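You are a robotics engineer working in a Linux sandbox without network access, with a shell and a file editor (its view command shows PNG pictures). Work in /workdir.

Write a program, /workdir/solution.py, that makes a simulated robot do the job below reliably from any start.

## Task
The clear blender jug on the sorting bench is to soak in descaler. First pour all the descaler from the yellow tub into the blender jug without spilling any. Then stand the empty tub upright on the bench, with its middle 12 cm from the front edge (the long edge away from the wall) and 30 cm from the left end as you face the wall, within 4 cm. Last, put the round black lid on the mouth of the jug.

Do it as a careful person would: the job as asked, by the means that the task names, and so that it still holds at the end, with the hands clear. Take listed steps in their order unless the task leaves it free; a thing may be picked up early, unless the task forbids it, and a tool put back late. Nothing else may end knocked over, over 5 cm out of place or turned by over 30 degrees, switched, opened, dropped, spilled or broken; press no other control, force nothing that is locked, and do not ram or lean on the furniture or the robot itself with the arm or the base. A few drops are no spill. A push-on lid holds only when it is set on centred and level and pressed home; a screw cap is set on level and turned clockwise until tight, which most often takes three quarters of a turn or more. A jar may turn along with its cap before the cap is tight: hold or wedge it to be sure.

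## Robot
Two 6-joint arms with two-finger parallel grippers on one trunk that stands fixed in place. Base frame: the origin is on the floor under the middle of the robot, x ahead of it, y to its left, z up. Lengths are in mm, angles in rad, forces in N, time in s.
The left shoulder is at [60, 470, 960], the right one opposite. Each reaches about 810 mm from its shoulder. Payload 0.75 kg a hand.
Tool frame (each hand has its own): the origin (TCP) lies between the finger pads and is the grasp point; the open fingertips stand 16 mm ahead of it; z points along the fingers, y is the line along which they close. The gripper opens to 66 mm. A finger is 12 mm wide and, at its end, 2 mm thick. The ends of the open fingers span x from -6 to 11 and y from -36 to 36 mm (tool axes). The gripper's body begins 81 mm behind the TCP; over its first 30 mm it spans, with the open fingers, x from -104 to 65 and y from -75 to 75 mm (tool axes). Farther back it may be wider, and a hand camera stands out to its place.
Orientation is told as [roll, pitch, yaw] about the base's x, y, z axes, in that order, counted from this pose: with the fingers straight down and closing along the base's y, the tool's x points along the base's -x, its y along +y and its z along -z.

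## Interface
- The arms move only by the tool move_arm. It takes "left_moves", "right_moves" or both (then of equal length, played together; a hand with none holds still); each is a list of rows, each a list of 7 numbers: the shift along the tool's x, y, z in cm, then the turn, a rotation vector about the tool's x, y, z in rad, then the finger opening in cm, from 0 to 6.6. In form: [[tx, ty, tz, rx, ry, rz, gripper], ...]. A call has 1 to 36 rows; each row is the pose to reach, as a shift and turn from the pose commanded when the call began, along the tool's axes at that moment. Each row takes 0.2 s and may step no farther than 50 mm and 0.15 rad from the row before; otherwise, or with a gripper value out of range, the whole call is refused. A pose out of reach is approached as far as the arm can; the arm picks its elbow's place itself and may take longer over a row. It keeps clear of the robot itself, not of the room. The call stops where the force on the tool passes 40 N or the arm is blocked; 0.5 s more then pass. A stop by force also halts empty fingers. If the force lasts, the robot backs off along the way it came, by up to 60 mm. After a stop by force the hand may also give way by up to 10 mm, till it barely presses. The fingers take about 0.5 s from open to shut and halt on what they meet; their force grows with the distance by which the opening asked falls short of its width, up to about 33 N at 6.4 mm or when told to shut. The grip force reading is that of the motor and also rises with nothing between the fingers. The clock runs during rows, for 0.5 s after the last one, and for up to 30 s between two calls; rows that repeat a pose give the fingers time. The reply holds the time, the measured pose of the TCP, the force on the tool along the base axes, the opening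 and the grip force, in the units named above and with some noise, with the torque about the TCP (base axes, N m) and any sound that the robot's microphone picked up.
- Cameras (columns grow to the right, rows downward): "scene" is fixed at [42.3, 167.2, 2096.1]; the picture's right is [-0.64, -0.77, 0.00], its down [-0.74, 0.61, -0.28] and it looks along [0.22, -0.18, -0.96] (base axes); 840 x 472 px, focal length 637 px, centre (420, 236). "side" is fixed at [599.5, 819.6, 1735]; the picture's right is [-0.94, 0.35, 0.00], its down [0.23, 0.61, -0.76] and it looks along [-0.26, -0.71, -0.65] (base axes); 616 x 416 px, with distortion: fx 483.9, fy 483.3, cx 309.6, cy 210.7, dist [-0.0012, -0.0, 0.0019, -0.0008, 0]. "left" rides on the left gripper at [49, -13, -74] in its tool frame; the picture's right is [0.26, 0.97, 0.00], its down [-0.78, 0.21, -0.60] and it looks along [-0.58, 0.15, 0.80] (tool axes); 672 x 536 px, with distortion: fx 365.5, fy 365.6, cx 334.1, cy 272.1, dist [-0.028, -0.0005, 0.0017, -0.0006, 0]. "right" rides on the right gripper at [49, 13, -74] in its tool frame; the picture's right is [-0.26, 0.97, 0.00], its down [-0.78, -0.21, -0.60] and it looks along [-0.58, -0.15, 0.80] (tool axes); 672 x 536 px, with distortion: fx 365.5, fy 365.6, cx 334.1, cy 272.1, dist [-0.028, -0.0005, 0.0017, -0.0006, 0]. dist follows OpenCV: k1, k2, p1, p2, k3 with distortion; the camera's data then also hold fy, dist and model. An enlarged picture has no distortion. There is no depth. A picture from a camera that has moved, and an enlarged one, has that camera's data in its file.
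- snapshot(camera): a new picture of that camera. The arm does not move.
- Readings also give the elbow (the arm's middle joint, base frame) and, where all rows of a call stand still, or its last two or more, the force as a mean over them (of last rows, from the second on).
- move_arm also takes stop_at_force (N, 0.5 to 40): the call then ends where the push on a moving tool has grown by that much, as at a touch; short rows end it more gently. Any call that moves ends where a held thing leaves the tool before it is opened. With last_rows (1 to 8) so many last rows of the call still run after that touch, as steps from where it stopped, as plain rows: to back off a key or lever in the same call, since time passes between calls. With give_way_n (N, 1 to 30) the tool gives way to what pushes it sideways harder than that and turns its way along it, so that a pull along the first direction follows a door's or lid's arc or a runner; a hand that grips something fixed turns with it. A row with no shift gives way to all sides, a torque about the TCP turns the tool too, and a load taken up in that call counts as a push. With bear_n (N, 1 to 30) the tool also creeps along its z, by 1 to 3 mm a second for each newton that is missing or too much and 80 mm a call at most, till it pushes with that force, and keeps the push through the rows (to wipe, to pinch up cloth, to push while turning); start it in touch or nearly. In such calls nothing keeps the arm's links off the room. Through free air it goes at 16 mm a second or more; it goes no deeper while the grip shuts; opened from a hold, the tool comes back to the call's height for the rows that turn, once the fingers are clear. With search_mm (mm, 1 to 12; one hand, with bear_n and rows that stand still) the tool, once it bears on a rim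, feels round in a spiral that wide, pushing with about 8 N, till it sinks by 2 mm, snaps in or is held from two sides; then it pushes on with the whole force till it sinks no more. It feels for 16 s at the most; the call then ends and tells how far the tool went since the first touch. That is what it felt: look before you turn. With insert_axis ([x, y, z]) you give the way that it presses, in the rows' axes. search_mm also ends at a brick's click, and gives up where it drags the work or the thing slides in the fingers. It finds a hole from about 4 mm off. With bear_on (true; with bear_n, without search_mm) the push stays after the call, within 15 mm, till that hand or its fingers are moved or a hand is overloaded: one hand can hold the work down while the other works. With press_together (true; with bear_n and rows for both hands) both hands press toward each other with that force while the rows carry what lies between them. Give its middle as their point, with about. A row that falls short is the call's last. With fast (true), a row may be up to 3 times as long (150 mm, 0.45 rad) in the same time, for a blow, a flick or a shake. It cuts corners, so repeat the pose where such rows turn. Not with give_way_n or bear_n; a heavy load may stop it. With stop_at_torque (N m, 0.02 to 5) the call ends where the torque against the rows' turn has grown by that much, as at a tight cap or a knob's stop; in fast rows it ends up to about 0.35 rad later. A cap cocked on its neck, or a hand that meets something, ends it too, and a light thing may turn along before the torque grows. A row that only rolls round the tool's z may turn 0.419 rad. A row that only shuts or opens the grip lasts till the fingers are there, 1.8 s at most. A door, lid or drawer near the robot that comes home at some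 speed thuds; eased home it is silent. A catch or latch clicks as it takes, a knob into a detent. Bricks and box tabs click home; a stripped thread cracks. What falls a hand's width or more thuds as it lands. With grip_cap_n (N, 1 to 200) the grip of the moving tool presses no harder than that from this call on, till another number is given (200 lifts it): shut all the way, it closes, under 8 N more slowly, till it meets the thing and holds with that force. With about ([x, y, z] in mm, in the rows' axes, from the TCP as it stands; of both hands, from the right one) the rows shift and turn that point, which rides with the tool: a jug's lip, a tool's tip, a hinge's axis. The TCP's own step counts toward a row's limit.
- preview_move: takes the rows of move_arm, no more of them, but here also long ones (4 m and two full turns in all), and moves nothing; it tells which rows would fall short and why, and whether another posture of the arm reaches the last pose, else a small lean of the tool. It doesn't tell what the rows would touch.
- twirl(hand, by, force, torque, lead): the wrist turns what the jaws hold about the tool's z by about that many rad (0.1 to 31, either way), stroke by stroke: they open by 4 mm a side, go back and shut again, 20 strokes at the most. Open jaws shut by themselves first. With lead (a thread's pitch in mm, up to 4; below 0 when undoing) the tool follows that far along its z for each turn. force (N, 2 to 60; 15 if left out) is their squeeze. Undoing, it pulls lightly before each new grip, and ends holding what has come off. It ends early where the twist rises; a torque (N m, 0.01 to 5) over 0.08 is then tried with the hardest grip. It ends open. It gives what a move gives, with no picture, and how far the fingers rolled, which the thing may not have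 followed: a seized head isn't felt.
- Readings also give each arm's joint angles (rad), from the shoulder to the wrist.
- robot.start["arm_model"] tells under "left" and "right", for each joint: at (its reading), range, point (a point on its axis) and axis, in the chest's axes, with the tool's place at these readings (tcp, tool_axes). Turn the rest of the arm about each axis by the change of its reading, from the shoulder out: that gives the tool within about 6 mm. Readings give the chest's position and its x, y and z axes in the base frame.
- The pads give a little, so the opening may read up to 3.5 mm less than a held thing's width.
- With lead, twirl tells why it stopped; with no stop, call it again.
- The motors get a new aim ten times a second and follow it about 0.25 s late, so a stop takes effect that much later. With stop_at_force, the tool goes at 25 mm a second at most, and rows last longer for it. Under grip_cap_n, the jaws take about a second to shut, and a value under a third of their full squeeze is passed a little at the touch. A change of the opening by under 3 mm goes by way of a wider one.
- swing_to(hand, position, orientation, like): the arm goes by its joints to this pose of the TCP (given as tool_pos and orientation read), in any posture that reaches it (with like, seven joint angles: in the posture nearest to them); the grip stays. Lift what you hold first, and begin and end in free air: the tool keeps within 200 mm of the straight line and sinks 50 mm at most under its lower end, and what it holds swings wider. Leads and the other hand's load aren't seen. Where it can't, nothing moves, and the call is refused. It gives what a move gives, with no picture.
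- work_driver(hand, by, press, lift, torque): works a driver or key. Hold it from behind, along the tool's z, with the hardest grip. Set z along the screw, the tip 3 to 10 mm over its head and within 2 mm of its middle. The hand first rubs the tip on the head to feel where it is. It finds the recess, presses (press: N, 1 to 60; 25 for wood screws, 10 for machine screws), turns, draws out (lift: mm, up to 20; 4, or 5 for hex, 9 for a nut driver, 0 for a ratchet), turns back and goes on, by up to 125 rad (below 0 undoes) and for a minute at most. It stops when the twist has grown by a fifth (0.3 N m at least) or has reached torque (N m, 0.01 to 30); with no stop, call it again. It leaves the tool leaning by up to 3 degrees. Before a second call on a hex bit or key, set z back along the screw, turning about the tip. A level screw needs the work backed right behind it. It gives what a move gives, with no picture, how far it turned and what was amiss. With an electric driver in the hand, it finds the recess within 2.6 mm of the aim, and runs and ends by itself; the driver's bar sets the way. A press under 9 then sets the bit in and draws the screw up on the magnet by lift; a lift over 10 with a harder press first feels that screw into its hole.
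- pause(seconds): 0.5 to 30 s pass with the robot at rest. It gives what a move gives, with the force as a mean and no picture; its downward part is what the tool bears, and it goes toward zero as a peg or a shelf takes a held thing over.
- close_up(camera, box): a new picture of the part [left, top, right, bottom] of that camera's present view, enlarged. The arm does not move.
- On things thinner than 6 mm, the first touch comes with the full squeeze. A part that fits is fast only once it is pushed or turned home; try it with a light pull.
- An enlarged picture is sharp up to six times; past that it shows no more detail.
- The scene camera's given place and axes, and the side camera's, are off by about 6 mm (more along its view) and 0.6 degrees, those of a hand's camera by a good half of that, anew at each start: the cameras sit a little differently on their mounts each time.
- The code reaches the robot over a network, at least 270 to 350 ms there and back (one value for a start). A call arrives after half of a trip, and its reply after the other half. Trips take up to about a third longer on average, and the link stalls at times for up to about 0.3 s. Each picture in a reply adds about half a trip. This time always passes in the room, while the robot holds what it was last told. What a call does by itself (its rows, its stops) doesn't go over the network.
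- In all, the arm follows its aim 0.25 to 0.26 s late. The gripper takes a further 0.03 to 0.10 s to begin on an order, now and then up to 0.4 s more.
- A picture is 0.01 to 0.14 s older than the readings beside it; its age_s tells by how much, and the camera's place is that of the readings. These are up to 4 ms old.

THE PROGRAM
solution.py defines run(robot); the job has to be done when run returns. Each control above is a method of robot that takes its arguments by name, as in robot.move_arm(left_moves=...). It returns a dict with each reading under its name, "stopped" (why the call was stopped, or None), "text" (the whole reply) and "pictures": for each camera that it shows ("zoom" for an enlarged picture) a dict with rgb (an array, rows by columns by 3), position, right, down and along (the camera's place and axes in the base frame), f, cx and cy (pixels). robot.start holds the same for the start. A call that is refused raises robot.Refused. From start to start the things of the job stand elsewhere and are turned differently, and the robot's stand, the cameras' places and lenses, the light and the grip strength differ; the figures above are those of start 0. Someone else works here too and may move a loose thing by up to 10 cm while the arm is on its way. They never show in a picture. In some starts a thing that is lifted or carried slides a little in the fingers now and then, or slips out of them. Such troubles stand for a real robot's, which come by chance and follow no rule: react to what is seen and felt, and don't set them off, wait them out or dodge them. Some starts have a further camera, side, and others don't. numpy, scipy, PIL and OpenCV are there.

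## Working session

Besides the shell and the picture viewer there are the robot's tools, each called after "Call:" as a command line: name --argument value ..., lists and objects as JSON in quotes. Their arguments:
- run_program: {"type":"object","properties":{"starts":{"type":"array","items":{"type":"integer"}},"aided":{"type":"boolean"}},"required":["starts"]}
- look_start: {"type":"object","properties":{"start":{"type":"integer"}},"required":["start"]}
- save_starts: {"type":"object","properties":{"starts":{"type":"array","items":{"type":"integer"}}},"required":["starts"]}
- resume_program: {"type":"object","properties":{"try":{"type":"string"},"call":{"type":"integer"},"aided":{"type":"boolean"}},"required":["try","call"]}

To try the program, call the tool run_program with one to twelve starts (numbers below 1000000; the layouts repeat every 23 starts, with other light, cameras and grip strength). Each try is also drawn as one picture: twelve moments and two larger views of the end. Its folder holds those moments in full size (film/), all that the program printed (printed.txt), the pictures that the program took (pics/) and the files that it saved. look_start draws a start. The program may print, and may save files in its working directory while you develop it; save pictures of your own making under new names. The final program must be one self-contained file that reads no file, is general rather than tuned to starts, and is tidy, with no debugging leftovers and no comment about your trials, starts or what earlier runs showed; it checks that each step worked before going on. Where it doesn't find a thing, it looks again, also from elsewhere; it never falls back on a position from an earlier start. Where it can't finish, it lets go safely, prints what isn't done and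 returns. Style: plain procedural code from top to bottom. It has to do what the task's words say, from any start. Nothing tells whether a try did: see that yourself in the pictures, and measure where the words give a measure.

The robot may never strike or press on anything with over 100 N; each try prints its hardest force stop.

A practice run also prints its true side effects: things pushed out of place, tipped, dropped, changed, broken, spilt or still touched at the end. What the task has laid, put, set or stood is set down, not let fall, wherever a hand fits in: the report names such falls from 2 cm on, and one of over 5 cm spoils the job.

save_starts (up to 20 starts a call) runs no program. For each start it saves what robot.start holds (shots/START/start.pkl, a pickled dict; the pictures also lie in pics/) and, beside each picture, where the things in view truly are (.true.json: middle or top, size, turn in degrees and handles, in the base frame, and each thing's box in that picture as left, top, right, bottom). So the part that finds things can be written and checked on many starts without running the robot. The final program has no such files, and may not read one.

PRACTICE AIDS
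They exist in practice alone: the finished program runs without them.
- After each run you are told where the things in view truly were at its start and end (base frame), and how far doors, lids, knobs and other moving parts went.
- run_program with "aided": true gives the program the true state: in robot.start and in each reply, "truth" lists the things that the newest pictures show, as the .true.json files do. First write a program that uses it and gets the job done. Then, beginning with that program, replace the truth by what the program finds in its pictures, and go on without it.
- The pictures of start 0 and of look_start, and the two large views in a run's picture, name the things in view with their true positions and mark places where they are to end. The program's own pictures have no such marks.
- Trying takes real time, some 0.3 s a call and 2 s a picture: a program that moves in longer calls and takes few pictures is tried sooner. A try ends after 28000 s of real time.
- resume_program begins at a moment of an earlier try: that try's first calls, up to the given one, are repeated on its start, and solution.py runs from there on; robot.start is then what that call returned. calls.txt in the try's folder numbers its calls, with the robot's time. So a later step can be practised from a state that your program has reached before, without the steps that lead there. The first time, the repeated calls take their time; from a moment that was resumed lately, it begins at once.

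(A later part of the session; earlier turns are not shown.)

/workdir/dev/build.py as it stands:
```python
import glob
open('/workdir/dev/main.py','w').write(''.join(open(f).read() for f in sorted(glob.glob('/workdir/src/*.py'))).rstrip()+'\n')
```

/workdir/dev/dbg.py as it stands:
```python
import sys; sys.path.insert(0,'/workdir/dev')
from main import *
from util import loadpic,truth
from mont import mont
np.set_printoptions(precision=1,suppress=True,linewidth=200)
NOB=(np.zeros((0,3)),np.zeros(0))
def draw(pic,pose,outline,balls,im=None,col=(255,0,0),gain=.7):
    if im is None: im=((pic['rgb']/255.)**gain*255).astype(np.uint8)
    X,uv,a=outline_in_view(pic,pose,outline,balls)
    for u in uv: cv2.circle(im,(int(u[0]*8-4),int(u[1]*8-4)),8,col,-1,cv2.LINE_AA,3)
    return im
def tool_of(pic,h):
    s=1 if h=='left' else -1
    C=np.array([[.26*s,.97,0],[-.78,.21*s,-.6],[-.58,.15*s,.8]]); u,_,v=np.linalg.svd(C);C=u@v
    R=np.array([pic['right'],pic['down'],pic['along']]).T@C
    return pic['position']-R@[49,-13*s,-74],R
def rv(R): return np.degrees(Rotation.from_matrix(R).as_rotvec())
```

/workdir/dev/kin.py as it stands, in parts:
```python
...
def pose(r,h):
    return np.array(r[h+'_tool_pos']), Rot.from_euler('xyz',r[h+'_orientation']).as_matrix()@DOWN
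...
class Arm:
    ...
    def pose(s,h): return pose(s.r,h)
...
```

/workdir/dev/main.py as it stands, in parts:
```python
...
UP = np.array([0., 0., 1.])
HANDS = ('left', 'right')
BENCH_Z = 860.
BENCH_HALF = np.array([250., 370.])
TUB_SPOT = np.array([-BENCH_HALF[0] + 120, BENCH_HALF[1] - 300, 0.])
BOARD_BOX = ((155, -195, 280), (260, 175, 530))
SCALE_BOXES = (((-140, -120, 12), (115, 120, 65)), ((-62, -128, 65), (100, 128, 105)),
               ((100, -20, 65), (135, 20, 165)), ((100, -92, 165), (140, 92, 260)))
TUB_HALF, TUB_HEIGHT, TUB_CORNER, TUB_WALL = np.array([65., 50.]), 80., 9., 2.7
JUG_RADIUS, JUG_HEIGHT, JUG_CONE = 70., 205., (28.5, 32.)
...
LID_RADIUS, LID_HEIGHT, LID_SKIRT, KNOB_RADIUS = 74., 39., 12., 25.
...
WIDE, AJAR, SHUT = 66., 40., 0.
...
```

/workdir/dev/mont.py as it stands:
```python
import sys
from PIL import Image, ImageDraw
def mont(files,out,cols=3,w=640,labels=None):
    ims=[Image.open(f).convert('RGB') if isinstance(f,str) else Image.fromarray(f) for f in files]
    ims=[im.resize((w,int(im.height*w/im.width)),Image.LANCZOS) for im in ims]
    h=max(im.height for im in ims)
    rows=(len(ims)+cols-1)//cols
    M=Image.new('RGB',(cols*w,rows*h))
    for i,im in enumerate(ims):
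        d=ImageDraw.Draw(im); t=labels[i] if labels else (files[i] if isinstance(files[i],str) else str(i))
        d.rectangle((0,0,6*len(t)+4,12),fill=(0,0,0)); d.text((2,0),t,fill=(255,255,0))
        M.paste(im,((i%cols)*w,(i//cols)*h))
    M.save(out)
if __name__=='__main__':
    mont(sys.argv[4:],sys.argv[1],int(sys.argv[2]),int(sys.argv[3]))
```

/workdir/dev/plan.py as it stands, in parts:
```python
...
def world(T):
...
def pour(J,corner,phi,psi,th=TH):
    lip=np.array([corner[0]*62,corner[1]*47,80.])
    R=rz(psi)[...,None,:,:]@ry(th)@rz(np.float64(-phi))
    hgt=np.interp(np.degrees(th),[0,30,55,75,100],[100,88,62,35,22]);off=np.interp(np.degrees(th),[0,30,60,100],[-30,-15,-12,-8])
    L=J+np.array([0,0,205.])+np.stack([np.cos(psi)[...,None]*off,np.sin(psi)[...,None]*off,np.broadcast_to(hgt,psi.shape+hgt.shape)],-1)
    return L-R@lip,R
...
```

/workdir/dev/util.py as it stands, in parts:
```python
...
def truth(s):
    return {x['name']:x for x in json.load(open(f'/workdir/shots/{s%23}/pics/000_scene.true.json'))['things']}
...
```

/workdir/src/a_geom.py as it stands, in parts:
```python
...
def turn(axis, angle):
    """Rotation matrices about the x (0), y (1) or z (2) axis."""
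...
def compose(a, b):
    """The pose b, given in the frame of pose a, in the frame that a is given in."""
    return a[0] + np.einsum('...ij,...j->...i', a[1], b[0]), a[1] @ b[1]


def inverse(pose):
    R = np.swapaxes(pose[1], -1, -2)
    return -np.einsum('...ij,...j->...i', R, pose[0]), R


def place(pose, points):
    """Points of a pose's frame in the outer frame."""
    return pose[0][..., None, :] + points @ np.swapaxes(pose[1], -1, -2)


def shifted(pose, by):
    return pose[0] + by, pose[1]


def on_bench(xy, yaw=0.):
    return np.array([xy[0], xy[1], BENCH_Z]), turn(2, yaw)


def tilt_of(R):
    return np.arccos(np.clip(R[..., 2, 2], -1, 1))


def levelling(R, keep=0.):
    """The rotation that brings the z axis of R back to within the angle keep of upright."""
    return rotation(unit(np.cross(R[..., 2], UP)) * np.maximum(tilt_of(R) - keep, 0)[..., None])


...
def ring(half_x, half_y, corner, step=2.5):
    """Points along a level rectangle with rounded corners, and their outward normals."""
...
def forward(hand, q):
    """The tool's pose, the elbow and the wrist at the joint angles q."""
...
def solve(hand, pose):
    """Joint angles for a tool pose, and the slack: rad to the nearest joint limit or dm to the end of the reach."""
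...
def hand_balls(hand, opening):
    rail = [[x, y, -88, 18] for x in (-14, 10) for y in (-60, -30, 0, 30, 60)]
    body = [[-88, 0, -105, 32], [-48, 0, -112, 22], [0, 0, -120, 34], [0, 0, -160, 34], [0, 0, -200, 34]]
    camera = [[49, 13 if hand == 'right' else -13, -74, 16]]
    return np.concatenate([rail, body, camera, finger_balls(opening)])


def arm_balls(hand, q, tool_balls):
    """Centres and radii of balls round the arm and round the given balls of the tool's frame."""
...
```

View /workdir/out/m1.png

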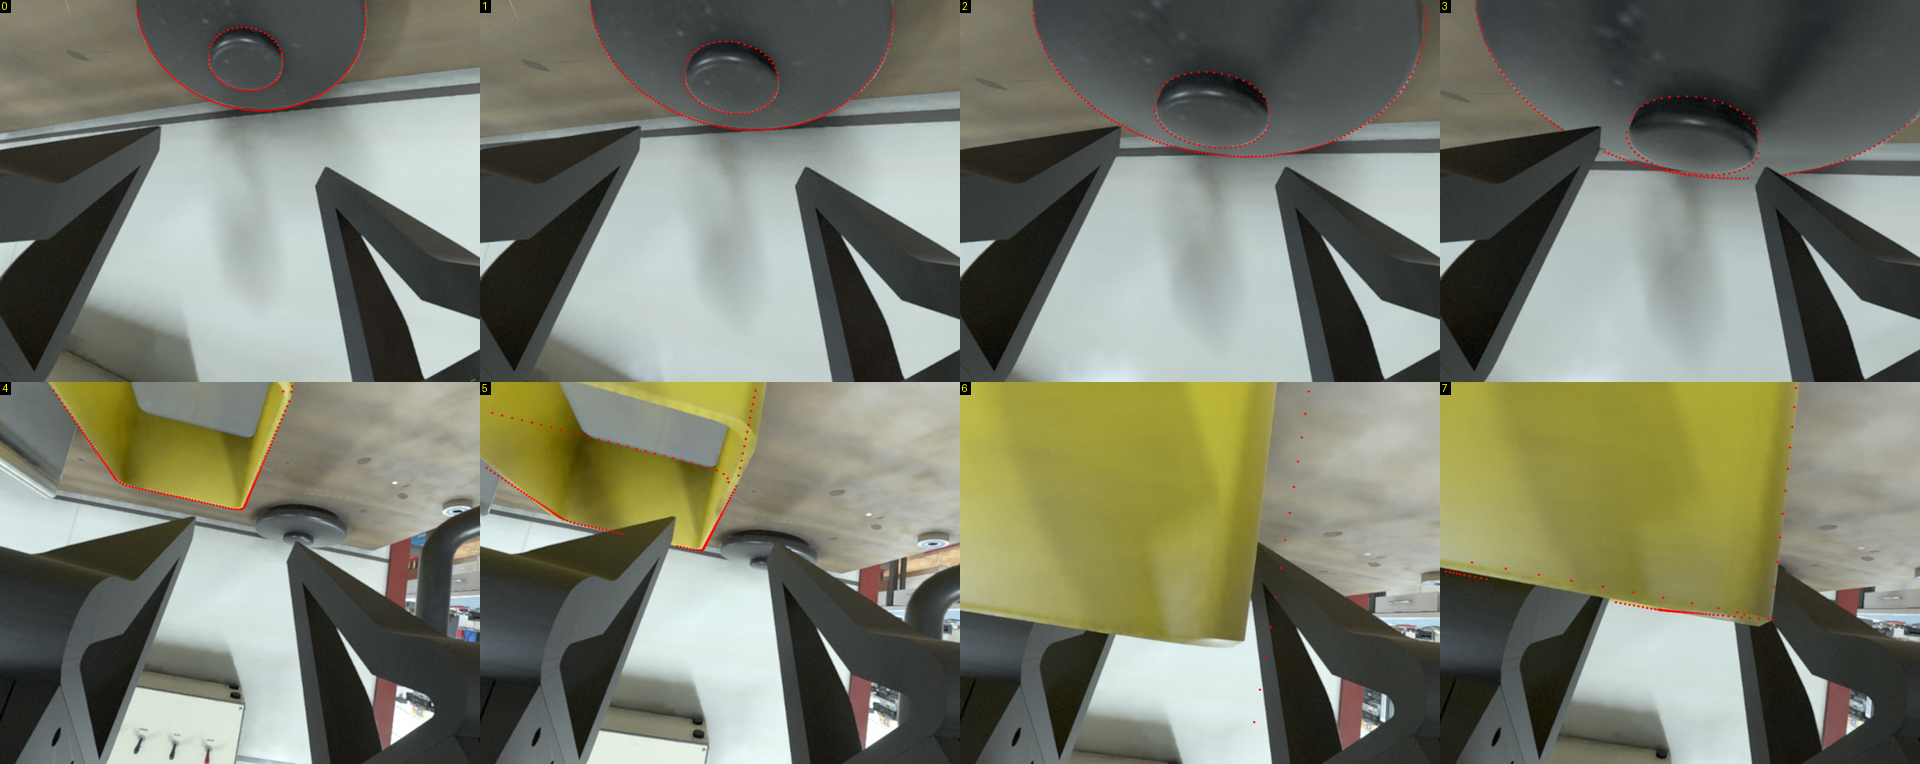

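```bash
cd /workdir; cat > src/c_plan.py <<'E'

# ---------------------------------------------------------------- keeping clear of things

def box_gap(points, pose, low, high):
    """How far the points are outside a box that is given in a pose's frame."""
    beyond = np.abs((points - pose[0]) @ pose[1] - np.add(low, high) / 2) - np.subtract(high, low) / 2
    return np.linalg.norm(np.maximum(beyond, 0), axis=-1) + np.minimum(beyond.max(-1), 0)


def cylinder_gap(points, pose, radius, height):
    d = points - pose[0]
    out, over = np.hypot(d[..., 0], d[..., 1]) - radius, d[..., 2] - height
    return np.hypot(np.maximum(out, 0), np.maximum(over, 0)) + np.minimum(np.maximum(out, over), 0)


def room_gap(points, world, ignore=()):
    """How far the points are from the nearest thing in the room."""
    base, bench = (np.zeros(3), np.eye(3)), world['bench']
    boxes = [('robot', base, (-300, -610, 700), (180, 610, 833)), ('robot', base, (-300, -220, 833), (0, 220, 1700)),
             ('bench', bench, np.r_[-BENCH_HALF, -800], np.r_[BENCH_HALF, 0]),
             ('wall', bench, (BENCH_HALF[0], -600, -800), (BENCH_HALF[0] + 200, 600, 2000)), ('wall', bench, *BOARD_BOX),
             ('jug', world['jug'], (55, -10, 70), (120, 10, 192))]
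    boxes += [('scale', world['scale'], *box) for box in SCALE_BOXES]
    boxes += [('tub', world['tub'], np.r_[-TUB_HALF, 0], np.r_[TUB_HALF, TUB_HEIGHT])] if 'tub' in world else []
    cylinders = [('jug', JUG_RADIUS, JUG_HEIGHT), ('lid', LID_RADIUS, LID_HEIGHT - 12), ('lid', KNOB_RADIUS, LID_HEIGHT)]
    gaps = [box_gap(points, *box) for name, *box in boxes if name not in ignore]
    gaps += [cylinder_gap(points, world[name], *size) for name, *size in cylinders if name in world and name not in ignore]
    return np.min(gaps, 0)


def clearance(hand, q, tool_balls, world, ignore=()):
    """The least gap between an arm at the joint angles q and the room or the other arm."""
    centres, radii = arm_balls(hand, q, tool_balls)
    other, other_radii = world[HANDS[hand == 'left']]
    square = (centres ** 2).sum(-1)[..., None] - 2 * centres @ other.T + (other ** 2).sum(-1)
    to_other = (np.sqrt(np.maximum(square, 0)) - other_radii - 25).min(-1)
    return (np.minimum(room_gap(centres, world, ignore), to_other) - radii).min(-1)


def load_balls(name, hold):
    """Balls that make up the tub or the lid, in the frame of the tool that holds it in the pose hold."""
    if name == 'tub':
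        radius = 12
        edge = ring(*(TUB_HALF - 10), 0, 22)[0]
        centres = np.concatenate([edge + z * UP for z in (10, 40, 70)])
    else:
        radius = 13
        centres = ring(*[LID_RADIUS - 12] * 3, 20)[0] + 13 * UP
    return np.c_[place(hold, centres), np.full(len(centres), radius)]


def ease(hand, poses, tool_balls, world, ignore=()):
    """Joint angles for tool poses, and how comfortable each is: 1 is roomy, under 0 cannot be done."""
    q, slack = solve(hand, poses)
    rating = np.minimum(slack / .3, 1)
    able = rating > 0
    if able.any():
        rating[able] = np.minimum(rating[able], clearance(hand, q[able], tool_balls, world, ignore) / 40)
    return q, rating


# ---------------------------------------------------------------- planning

def leaning_tool(heading, lean, side):
    """A tool that leans from straight down toward a heading; its fingers close across that heading."""
    return turn(2, heading) @ turn(1, np.pi - lean) @ turn(2, np.pi * side)


def backed_off(grip, heights):
    """Tool poses on the way in to a grip, at these heights over it."""
    way = .35 * UP - grip[1][:, 2]
    return grip[0] + np.multiply.outer(heights, way / way[2]), np.broadcast_to(grip[1], np.shape(heights) + (3, 3))


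def tub_grips():
    """Tool poses in the tub's frame that pinch one wall while the hand stays clear of the others."""
    grips, body = [], hand_balls('left', 0)[:-8]
    for wall in range(4):
        frame, (out, half) = (np.zeros(3), turn(2, wall * np.pi / 2)), np.roll(TUB_HALF, wall)
        for lean in np.radians([0, 15, 25, 35, 42, 49, 55, 60]):
            for way in (1, -1) if lean else (1,):
                for side in (0, 1):
                    for ahead in (0, 8, -8, 16, -16, 24):
                        grip = np.array([out - TUB_WALL / 2, way * ahead, TUB_HEIGHT - 15]), leaning_tool(way * np.pi / 2, lean, side)
                        over_side_wall = (half + ahead) * np.cos(lean) - 15 * np.sin(lean)
                        gap = box_gap(place(compose(frame, grip), body[:, :3] * [1, 0, 1]), (np.zeros(3), np.eye(3)),
                                      np.r_[-TUB_HALF, 0], np.r_[TUB_HALF, TUB_HEIGHT]) - body[:, 3]
                        if over_side_wall > 19 and gap.min() > 4:
                            grips.append(compose(frame, grip))
                            break
    return grips


def lid_grips():
    """Tool poses in the lid's frame that pinch the knob with the fingertips just over the flange."""
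    grips = []
    for heading in np.radians(np.arange(0, 360, 10)):
        for lean in np.radians(np.arange(15, 61, 5)):
            for side in (0, 1):
                R = leaning_tool(heading, lean, side)
                tip = R @ [2.5, 0, 10]
                lowest = (R @ [[-6, 11], [0, 0], [16, 16]])[2].min()
                grips.append((np.array([-tip[0], -tip[1], LID_HEIGHT - 10 - lowest]), R))
    return grips


def grip_ease(hand, name, pose, grip, world):
    """How comfortable it is to come in to a grip on a thing that stands in a pose, or to leave it."""
    tool = compose(pose, grip)
    opening = AJAR if name == 'tub' else WIDE
    way_in = backed_off(tool, np.array([0., 40., 80.]))
    poses = np.r_[way_in[0], [tool[0] + 40 * UP]], np.r_[way_in[1], [tool[1]]]
    q, slack = solve(hand, poses)
    if slack.min() < 0 or np.abs(q - q[0]).max() > 1:
        return -1.
    balls = hand_balls(hand, opening)
    return min(slack.min() / .3, clearance(hand, q, balls, world, (name, 'bench')).min() / 40,
               clearance(hand, q[0], balls[:-8], world, (name,)) / 25, 1)


POUR_TILTS = np.radians([15, 30, 45, 60, 75, 90, 104])


def pour_pose(jug, spout, heading, tilt):
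    """The tub tilted toward its direction spout, which faces heading, with that whole corner edge over the mouth."""
    degrees = np.degrees(tilt)
    lip = np.r_[np.sign([np.cos(spout), np.sin(spout)]) * (TUB_HALF - 3), TUB_HEIGHT]
    ahead = np.interp(degrees, [0, 30, 45, 60, 75, 90, 105], [-20, 5, 18, 22, 17, 6, 2])
    over = np.interp(degrees, [0, 30, 45, 60, 75, 90, 105], [104, 89, 75, 58, 41, 25, 22])
    R = turn(2, heading) @ turn(1, tilt) @ turn(2, -spout)
    offset = np.stack(np.broadcast_arrays(ahead * np.cos(heading), ahead * np.sin(heading), JUG_HEIGHT + over), -1)
    return jug[0] + offset - R @ lip, R


def plan_pours(hand, grip, world, least):
    """Ways to pour with a grip, over the corners away from the fingers: (ease, spout, a heading for each tilt)."""
    headings, pours = np.radians(np.arange(0, 360, 10)), []
    held_wall = np.sign(grip[1][:2, 1] @ grip[0][:2]) * grip[1][:2, 1]
    for corner in ((1, 1), (-1, 1), (-1, -1), (1, -1)):
        for angle in np.radians([22, 45, 68]) if np.dot(corner, held_wall) < 0 else ():
            spout = np.arctan2(corner[1] * np.sin(angle), corner[0] * np.cos(angle))
            poses = compose(pour_pose(world['jug'], spout, headings, POUR_TILTS[:, None]), grip)
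            if solve(hand, poses)[1].max(1).min() < .3 * least:
                continue
            q, rating = ease(hand, poses, hand_balls(hand, 3), world, ('tub',))
            best, came_from = rating[0], []
            for k in range(1, len(POUR_TILTS)):
                options = np.array([np.where(np.abs(np.roll(q[k - 1], by, 0) - q[k]).max(1) < .7,
                                             np.minimum(np.roll(best, by), rating[k]) - .02 * abs(by), -1) for by in (-1, 0, 1)])
                best = options.max(0)
                came_from.append(options.argmax(0) - 1)
            path = [best.argmax()]
            for step in came_from[::-1]:
                path.insert(0, path[0] - step[path[0] % len(headings)])
            if best.max() > least:
                pours.append((best.max() - .05 * (abs(angle - np.pi / 4) > .1), spout, np.radians(10. * np.array(path))))
    return sorted(pours, key=lambda pour: -pour[0])


def rests(hand, name, grip, spots, world):
    """Poses to set a held thing down in, on one of the spots (each with a cost), as (ease, pose), the best first."""
    found = []
    body = load_balls(name, (np.zeros(3), np.eye(3)))
    for spot, cost in spots:
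        yaws = turn(2, np.radians(np.arange(0, 360, 10)))
        for R in yaws[solve(hand, compose((spot, yaws), grip))[1] > 0]:
            rating = grip_ease(hand, name, (spot, R), grip, world)
            if name == 'tub' or spot[2] < BENCH_Z + 1:
                gap = room_gap(place((spot, R), body[:, :3]), world, (name, 'bench')) - body[:, 3]
                rating = min(rating, gap.min() / 20)
            if rating > .1:
                found.append((rating - cost, (spot, R)))
    return sorted(found, key=lambda rest: -rest[0])


def route(hand, start, goal, tool_balls, world, ignore=(), hold=None):
    """Tool poses from the joint angles start to goal, clear of the room, or None. A held thing is kept level."""
    ends = clearance(hand, np.array([start, goal]), tool_balls, world, ignore)
    end_slack = solve(hand, forward(hand, np.array([start, goal]))[0])[1]
    rng, t = np.random.default_rng(0), np.linspace(0, 1, 41)[:, None]
    best, best_path = -np.inf, None
    for spread in (.15, .3, .5, .7):
        bends = rng.normal(size=(2, 60, 1, 6)) * spread * [.7, 1, 1, .6, 1, .6]
        bends[:, 0] = 0
        bends[1, :30] = bends[0, :30]
        q = start + t * (goal - start) + 3 * t * (1 - t) * ((1 - t) * bends[0] + t * bends[1])
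        p, R = forward(hand, q)[0]
        if hold is not None:
            tilts = tilt_of(R @ hold[1])
            R = levelling(R @ hold[1], np.maximum(tilts[:, :1] * (1 - 2 * t.T), tilts[:, -1:] * (2 * t.T - 1))) @ R
        q, slack = solve(hand, (p, R))
        steps = np.linalg.norm(np.diff(p, axis=1), axis=-1) + 100 * np.abs(np.diff(q, axis=1)).max(-1)
        gone = np.concatenate([0 * steps[:, :1], np.cumsum(steps, 1)], 1)
        left = gone[:, -1:] - gone
        able = (slack > min(.05, end_slack.min() - .01)).all(1) & (np.abs(np.diff(q, axis=1)).max((1, 2)) < .35)
        if not able.any():
            continue
        wanted = np.minimum(45, np.minimum(ends[0] + .1 * gone, ends[1] + .1 * left))[able]
        short = np.minimum(clearance(hand, q[able], tool_balls, world, ignore) - wanted, 0).min(1)
        merit = np.where(short > -np.minimum(.5 * np.maximum(wanted, 0).min(1) + 2, 15), 20 * short - gone[able, -1], -np.inf)
        if merit.max() > best:
            best, best_path = merit.max(), (p[able][merit.argmax()], R[able][merit.argmax()])
        if best_path is not None and short[merit.argmax()] > -3:
            break
    return best_path


def tub_spots(world, reach=(0, 12, 24)):
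    """The tub's spot and places near it, with a cost for being off."""
    offsets = [(r, a) for r in reach for a in np.arange(0, 6.2, np.pi / 4)[:8 if r else 1]]
    return [(place(world['bench'], TUB_SPOT[None] + r * turn(2, a)[:, 0])[0], r / 40) for r, a in offsets]


def carry_route(hand, name, grip, start, goal, world):
    """The route of a held thing from the joint angles start to where it stands in the pose goal."""
    balls = np.r_[hand_balls(hand, 3 if name == 'tub' else 2 * KNOB_RADIUS), load_balls(name, inverse(grip))]
    q, slack = solve(hand, compose(goal, grip))
    return route(hand, start, q, balls, world, (name,), inverse(grip)) if slack > 0 else None


def plan_tub(world):
    """The hand and grip with which the tub can best be lifted, poured out and set down, or None."""
    options = []
    for hand in HANDS:
        for grip in tub_grips():
            rating = grip_ease(hand, 'tub', world['tub'], grip, world)
            pours = plan_pours(hand, grip, world, .2) if rating > .25 else []
            options += [(min(rating, pour[0]) + .2 * (rating + pour[0]), hand, grip, pour) for pour in pours[:1]]
    for rating, hand, grip, (_, spout, headings) in sorted(options, key=lambda option: -option[0])[:12]:
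        lifted = solve(hand, shifted(compose(world['tub'], grip), 40 * UP))[0]
        over_jug = pour_pose(world['jug'], spout, headings[0], POUR_TILTS[0])
        if rests(hand, 'tub', grip, tub_spots(world, (0, 24)), world) and carry_route(hand, 'tub', grip, lifted, over_jug, world):
            return hand, grip, rating, spout, headings
    return None

E
python3 dev/build.py; cat > dev/t4.py <<'E'
from dbg import *
import plan,time
HOME=np.array([0,-.337,1.585,0,1.901,0])
def wd(s):
    W=plan.world(truth(s)); w={k:on_bench(W[k][0],W[k][1]) for k in('bench','scale','tub','jug','lid')}
    if s%23==3: w['scale']=compose(w['bench'],(np.array([-137,-170,0.]),np.eye(3)))
    for h in HANDS: w[h]=arm_balls(h,HOME,hand_balls(h,66))
    return w
if __name__=='__main__':
  print(len(tub_grips()))
  for s in range(23):
    w=wd(s);t=time.time();r=plan_tub(w)
    if r is None: print(s,None,round(time.time()-t,1)); continue
    h,g,rt,sp,hd=r
    print(s,h,g[0],'lean',np.degrees(np.pi-tilt_of(g[1])).round(),'cam up' if g[1][2,0]>0 else 'cam dn',round(rt,2),np.degrees(sp).round(),np.degrees(hd),round(time.time()-t,1))
E
cd dev; python3 t4.py
```

```text
120
0 left [ 0.  48.6 65. ] lean 35.0 cam dn 1.4 -45.0 [210. 210. 210. 210. 210. 210. 210.] 6.7
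1 right [ 0.  48.6 65. ] lean 55.0 cam dn 1.32 -68.0 [340. 340. 340. 330. 330. 330. 330.] 3.5
2 right [ 0.  48.6 65. ] lean 60.0 cam dn 0.9 -68.0 [330. 330. 330. 330. 330. 330. 330.] 3.8
3 right [-63.6  16.   65. ] lean 60.0 cam dn 1.15 -45.0 [340. 340. 340. 340. 350. 350. 350.] 12.9
4 left [-63.6   0.   65. ] lean 49.0 cam dn 1.38 -45.0 [30. 30. 30. 40. 40. 40. 40.] 13.0
5 right [-63.6   8.   65. ] lean 55.0 cam dn 1.09 -22.0 [340. 340. 340. 340. 340. 340. 340.] 6.4
6 None 0.2
7 None 9.9
8 right [63.6  0.  65. ] lean 49.0 cam dn 1.22 158.0 [330. 330. 330. 330. 330. 330. 330.] 5.3
9 right [-63.6   0.   65. ] lean 35.0 cam dn 1.05 45.0 [150. 150. 150. 150. 150. 150. 150.] 4.6
10 right [ 0.  48.6 65. ] lean 60.0 cam dn 1.01 -112.0 [140. 140. 140. 140. 140. 140. 140.] 3.3
11 right [ 0.  48.6 65. ] lean 42.0 cam up 0.86 -68.0 [350. 350. 340. 340. 340. 340. 340.] 12.3
12 right [-63.6   0.   65. ] lean 49.0 cam dn 1.07 22.0 [140. 140. 140. 140. 140. 140. 140.] 5.0
13 right [ -0.  -48.6  65. ] lean 60.0 cam dn 1.24 68.0 [140. 140. 140. 140. 140. 140. 140.] 2.3
14 left [ 0.  48.6 65. ] lean 25.0 cam dn 1.16 -112.0 [30. 30. 30. 30. 30. 30. 30.] 3.1
15 left [-63.6   0.   65. ] lean 25.0 cam dn 1.23 22.0 [30. 30. 30. 30. 30. 30. 30.] 4.1
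16 None 3.7
17 right [ -0.  -48.6  65. ] lean 49.0 cam dn 0.39 45.0 [320. 320. 320. 320. 320. 310. 310.] 3.0
18 left [63.6  0.  65. ] lean 15.0 cam dn 1.39 -135.0 [50. 50. 50. 50. 50. 50. 50.] 2.4
19 right [ 0.  48.6 65. ] lean 49.0 cam dn 1.23 -68.0 [330. 330. 330. 330. 330. 330. 330.] 3.5
20 right [63.6  0.  65. ] lean 49.0 cam dn 0.7 -158.0 [140. 150. 150. 150. 150. 150. 150.] 2.8
21 right [-63.6   0.   65. ] lean 49.0 cam dn 0.76 -45.0 [330. 330. 330. 340. 340. 340. 340.] 4.3
22 right [-63.6  16.   65. ] lean 60.0 cam dn 1.1 -45.0 [340. 340. 340. 340. 340. 340. 340.] 2.2
```

```bash
cd /workdir && ls -la . src dev && cat src/a_geom.py
```

```text
.:
total 40
drwxr-xr-x  9 agent agent 4096 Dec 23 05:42 .
drwxr-xr-x 22 root  root  4096 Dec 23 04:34 ..
drwxr-xr-x  3 agent agent 4096 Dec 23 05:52 dev
drwxr-xr-x  2 agent agent 4096 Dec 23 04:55 out
drwxr-xr-x  2 agent agent 4096 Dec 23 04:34 pics
drwxr-xr-x 10 agent agent 4096 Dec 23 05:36 runs
drwxr-xr-x 42 agent agent 4096 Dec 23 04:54 shots
-rw-r--r--  1 agent agent   67 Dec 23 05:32 solution.py
drwxr-xr-x  2 agent agent 4096 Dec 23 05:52 src
drwxr-xr-x  3 agent agent 4096 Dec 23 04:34 start0

dev:
total 152
drwxr-xr-x 3 agent agent  4096 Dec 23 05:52 .
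drwxr-xr-x 9 agent agent  4096 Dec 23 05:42 ..
drwxr-xr-x 2 agent agent  4096 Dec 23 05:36 __pycache__
-rw-r--r-- 1 agent agent   138 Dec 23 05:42 build.py
-rw-r--r-- 1 agent agent   812 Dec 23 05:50 dbg.py
-rw-r--r-- 1 agent agent  3146 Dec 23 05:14 exp1.py
-rw-r--r-- 1 agent agent  1449 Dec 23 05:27 exp2.py
-rw-r--r-- 1 agent agent  1323 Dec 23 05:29 exp3.py
-rw-r--r-- 1 agent agent   899 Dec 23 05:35 exp4.py
-rw-r--r-- 1 agent agent  7269 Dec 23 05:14 fit.py
-rw-r--r-- 1 agent agent  3956 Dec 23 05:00 kin.py
-rw-r--r-- 1 agent agent 36324 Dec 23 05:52 main.py
-rw-r--r-- 1 agent agent   758 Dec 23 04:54 mont.py
-rw-r--r-- 1 agent agent   604 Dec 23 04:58 o1.py
-rw-r--r-- 1 agent agent  1006 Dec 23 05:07 o2.py
-rw-r--r-- 1 agent agent  1023 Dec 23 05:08 o3.py
-rw-r--r-- 1 agent agent  1613 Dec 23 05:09 o4.py
-rw-r--r-- 1 agent agent  1575 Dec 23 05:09 o5.py
-rw-r--r-- 1 agent agent  1261 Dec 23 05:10 o6.py
-rw-r--r-- 1 agent agent  1351 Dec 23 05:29 o7.py
-rw-r--r-- 1 agent agent  1977 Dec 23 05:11 p1.py
-rw-r--r-- 1 agent agent  4356 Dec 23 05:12 plan.py
-rw-r--r-- 1 agent agent   797 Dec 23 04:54 summ.py
-rw-r--r-- 1 agent agent  1305 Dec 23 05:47 t1.py
-rw-r--r-- 1 agent agent  1340 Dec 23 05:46 t2.py
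-rw-r--r-- 1 agent agent   957 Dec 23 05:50 t3.py
-rw-r--r-- 1 agent agent   723 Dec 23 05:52 t4.py
-rw-r--r-- 1 agent agent  1796 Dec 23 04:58 util.py

src:
total 52
drwxr-xr-x 2 agent agent  4096 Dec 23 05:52 .
drwxr-xr-x 9 agent agent  4096 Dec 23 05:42 ..
-rw-r--r-- 1 agent agent  6798 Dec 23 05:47 a_geom.py
-rw-r--r-- 1 agent agent 16870 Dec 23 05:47 b_see.py
-rw-r--r-- 1 agent agent 12657 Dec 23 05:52 c_plan.py
"""Pour the descaler from the yellow tub into the blender jug, stand the tub on its spot, put the lid on the jug.

Lengths are in mm and angles in rad. A pose is a pair (position, rotation matrix); a thing's own frame has its
origin in the middle of its underside. The bench's frame has x toward the wall and y to the left.
"""
import cv2
import numpy as np
from scipy import ndimage
from scipy.spatial.transform import Rotation

UP = np.array([0., 0., 1.])
HANDS = ('left', 'right')

BENCH_Z = 860.
BENCH_HALF = np.array([250., 370.])
TUB_SPOT = np.array([-BENCH_HALF[0] + 120, BENCH_HALF[1] - 300, 0.])
BOARD_BOX = ((155, -195, 280), (260, 175, 530))
SCALE_BOXES = (((-140, -120, 12), (115, 120, 65)), ((-62, -128, 65), (100, 128, 105)),
               ((100, -20, 65), (135, 20, 165)), ((100, -92, 165), (140, 92, 260)))
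TUB_HALF, TUB_HEIGHT, TUB_CORNER, TUB_WALL = np.array([65., 50.]), 80., 9., 2.7
JUG_RADIUS, JUG_HEIGHT, JUG_CONE = 70., 205., (28.5, 32.)
JUG_HANDLE = np.array([[80, 0, 182], [95, 0, 180], [107, 0, 165], [106, 0, 135], [104, 0, 105], [90, 0, 87], [75, 0, 80.]])
LID_RADIUS, LID_HEIGHT, LID_SKIRT, KNOB_RADIUS = 74., 39., 12., 25.

SHOULDER = {'left': np.array([60., 470., 960.]), 'right': np.array([60., -470., 960.])}
JOINT_SIGN = {'left': np.array([-1, 1, 1, -1, 1, -1.]), 'right': np.ones(6)}
JOINT_LOW = np.array([-2.96, -1.81, 0.035, -2.96, 0.1, -2.96])
JOINT_HIGH = np.array([2.96, 1.22, 2.5, 2.96, 2.19, 2.96])
UPPER_ARM, FOREARM, HAND_LENGTH = np.array([60., 0., 300.]), 300., 200.
WIDE, AJAR, SHUT = 66., 40., 0.


class Trouble(Exception):
    """A step did not work out."""


# ---------------------------------------------------------------- geometry

def turn(axis, angle):
    """Rotation matrices about the x (0), y (1) or z (2) axis."""
    angle = np.asarray(angle, float)
    i, j = (axis + 1) % 3, (axis + 2) % 3
    R = np.zeros(angle.shape + (3, 3))
    R[..., axis, axis] = 1
    R[..., i, i] = R[..., j, j] = np.cos(angle)
    R[..., j, i] = np.sin(angle)
    R[..., i, j] = -np.sin(angle)
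    return R


def rotation(vectors):
    vectors = np.asarray(vectors, float)
    return Rotation.from_rotvec(vectors.reshape(-1, 3)).as_matrix().reshape(vectors.shape + (3,))


def unit(v):
    return v / (np.linalg.norm(v, axis=-1, keepdims=True) + 1e-12)


def compose(a, b):
    """The pose b, given in the frame of pose a, in the frame that a is given in."""
    return a[0] + np.einsum('...ij,...j->...i', a[1], b[0]), a[1] @ b[1]


def inverse(pose):
    R = np.swapaxes(pose[1], -1, -2)
    return -np.einsum('...ij,...j->...i', R, pose[0]), R


def place(pose, points):
    """Points of a pose's frame in the outer frame."""
    return pose[0][..., None, :] + points @ np.swapaxes(pose[1], -1, -2)


def shifted(pose, by):
    return pose[0] + by, pose[1]


def on_bench(xy, yaw=0.):
    return np.array([xy[0], xy[1], BENCH_Z]), turn(2, yaw)


def tilt_of(R):
    return np.arccos(np.clip(R[..., 2, 2], -1, 1))


def levelling(R, keep=0.):
    """The rotation that brings the z axis of R back to within the angle keep of upright."""
    return rotation(unit(np.cross(R[..., 2], UP)) * np.maximum(tilt_of(R) - keep, 0)[..., None])


def box_corners(low, high):
    return np.array([[x, y, z] for x in (low[0], high[0]) for y in (low[1], high[1]) for z in (low[2], high[2])], float)


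def ring(half_x, half_y, corner, step=2.5):
    """Points along a level rectangle with rounded corners, and their outward normals."""
    a = np.linspace(0, np.pi / 2, 25)
    arcs = [np.c_[sx * (half_x - corner) + corner * np.cos(a + k * np.pi / 2),
                  sy * (half_y - corner) + corner * np.sin(a + k * np.pi / 2)]
            for k, (sx, sy) in enumerate(((1, 1), (-1, 1), (-1, -1), (1, -1)))]
    line = np.concatenate(arcs + [arcs[0][:1]])
    length = np.r_[0, np.cumsum(np.linalg.norm(np.diff(line, axis=0), axis=1))]
    s = np.linspace(0, length[-1], int(length[-1] / step), endpoint=False)
    points = np.c_[np.interp(s, length, line[:, 0]), np.interp(s, length, line[:, 1]), 0 * s]
    return points, np.cross(unit(np.roll(points, -1, 0) - np.roll(points, 1, 0)), UP)


# ---------------------------------------------------------------- the arms' kinematics and shape

def forward(hand, q):
    """The tool's pose, the elbow and the wrist at the joint angles q."""
    waist = turn(2, q[..., 0])
    fore = waist @ turn(1, q[..., 1] + q[..., 2])
    elbow = SHOULDER[hand] + waist @ turn(1, q[..., 1]) @ UPPER_ARM
    wrist = elbow + FOREARM * fore[..., 2]
    R = fore @ turn(2, q[..., 3]) @ turn(1, q[..., 4]) @ turn(2, q[..., 5])
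    return (wrist + HAND_LENGTH * R[..., 2], R), elbow, wrist


def solve(hand, pose):
    """Joint angles for a tool pose, and the slack: rad to the nearest joint limit or dm to the end of the reach."""
    w = pose[0] - HAND_LENGTH * pose[1][..., 2] - SHOULDER[hand]
    out, reach = np.hypot(w[..., 0], w[..., 1]), np.linalg.norm(w, axis=-1)
    upper, crank = np.linalg.norm(UPPER_ARM), np.arctan2(UPPER_ARM[0], UPPER_ARM[2])
    bend = np.arccos(np.clip((reach ** 2 - upper ** 2 - FOREARM ** 2) / (2 * upper * FOREARM), -1, 1))
    q0 = np.arctan2(w[..., 1], w[..., 0])
    q1 = np.arctan2(out, w[..., 2]) - np.arctan2(FOREARM * np.sin(bend), upper + FOREARM * np.cos(bend)) - crank
    M = np.swapaxes(turn(2, q0) @ turn(1, q1 + bend + crank), -1, -2) @ pose[1]
    q = np.stack([q0, q1, bend + crank, np.arctan2(M[..., 1, 2], M[..., 0, 2]), tilt_of(M),
                  np.arctan2(M[..., 2, 1], -M[..., 2, 0])], -1)
    return q, np.minimum(np.minimum(q - JOINT_LOW, JOINT_HIGH - q).min(-1), (upper + FOREARM - 3 - reach) / 100)


def finger_balls(opening):
    """Balls (x, y, z, radius) round the fingers, in the tool's frame."""
    shape = ((2, 2, 9, 7), (2, 4, -10, 9), (2, 9, -35, 14), (4, 14, -60, 19))
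    return np.array([[x, side * (opening / 2 + y), z, r] for side in (-1, 1) for x, y, z, r in shape], float)


def hand_balls(hand, opening):
    rail = [[x, y, -88, 18] for x in (-14, 10) for y in (-60, -30, 0, 30, 60)]
    body = [[-88, 0, -105, 32], [-48, 0, -112, 22], [0, 0, -120, 34], [0, 0, -160, 34], [0, 0, -200, 34]]
    camera = [[49, 13 if hand == 'right' else -13, -74, 16]]
    return np.concatenate([rail, body, camera, finger_balls(opening)])


def arm_balls(hand, q, tool_balls):
    """Centres and radii of balls round the arm and round the given balls of the tool's frame."""
    tool, elbow, wrist = forward(hand, q)
    fore = wrist[..., None, :] + np.linspace(.125, 1, 8)[:, None] * (elbow - wrist)[..., None, :]
    upper = SHOULDER[hand] + np.linspace(.2, .8, 4)[:, None] * (elbow - SHOULDER[hand])[..., None, :]
    radii = np.r_[tool_balls[:, 3], 42, 50, [30] * 5, 45, [38] * 4]
    return np.concatenate([place(tool, tool_balls[:, :3]), fore, upper], -2), radii
```

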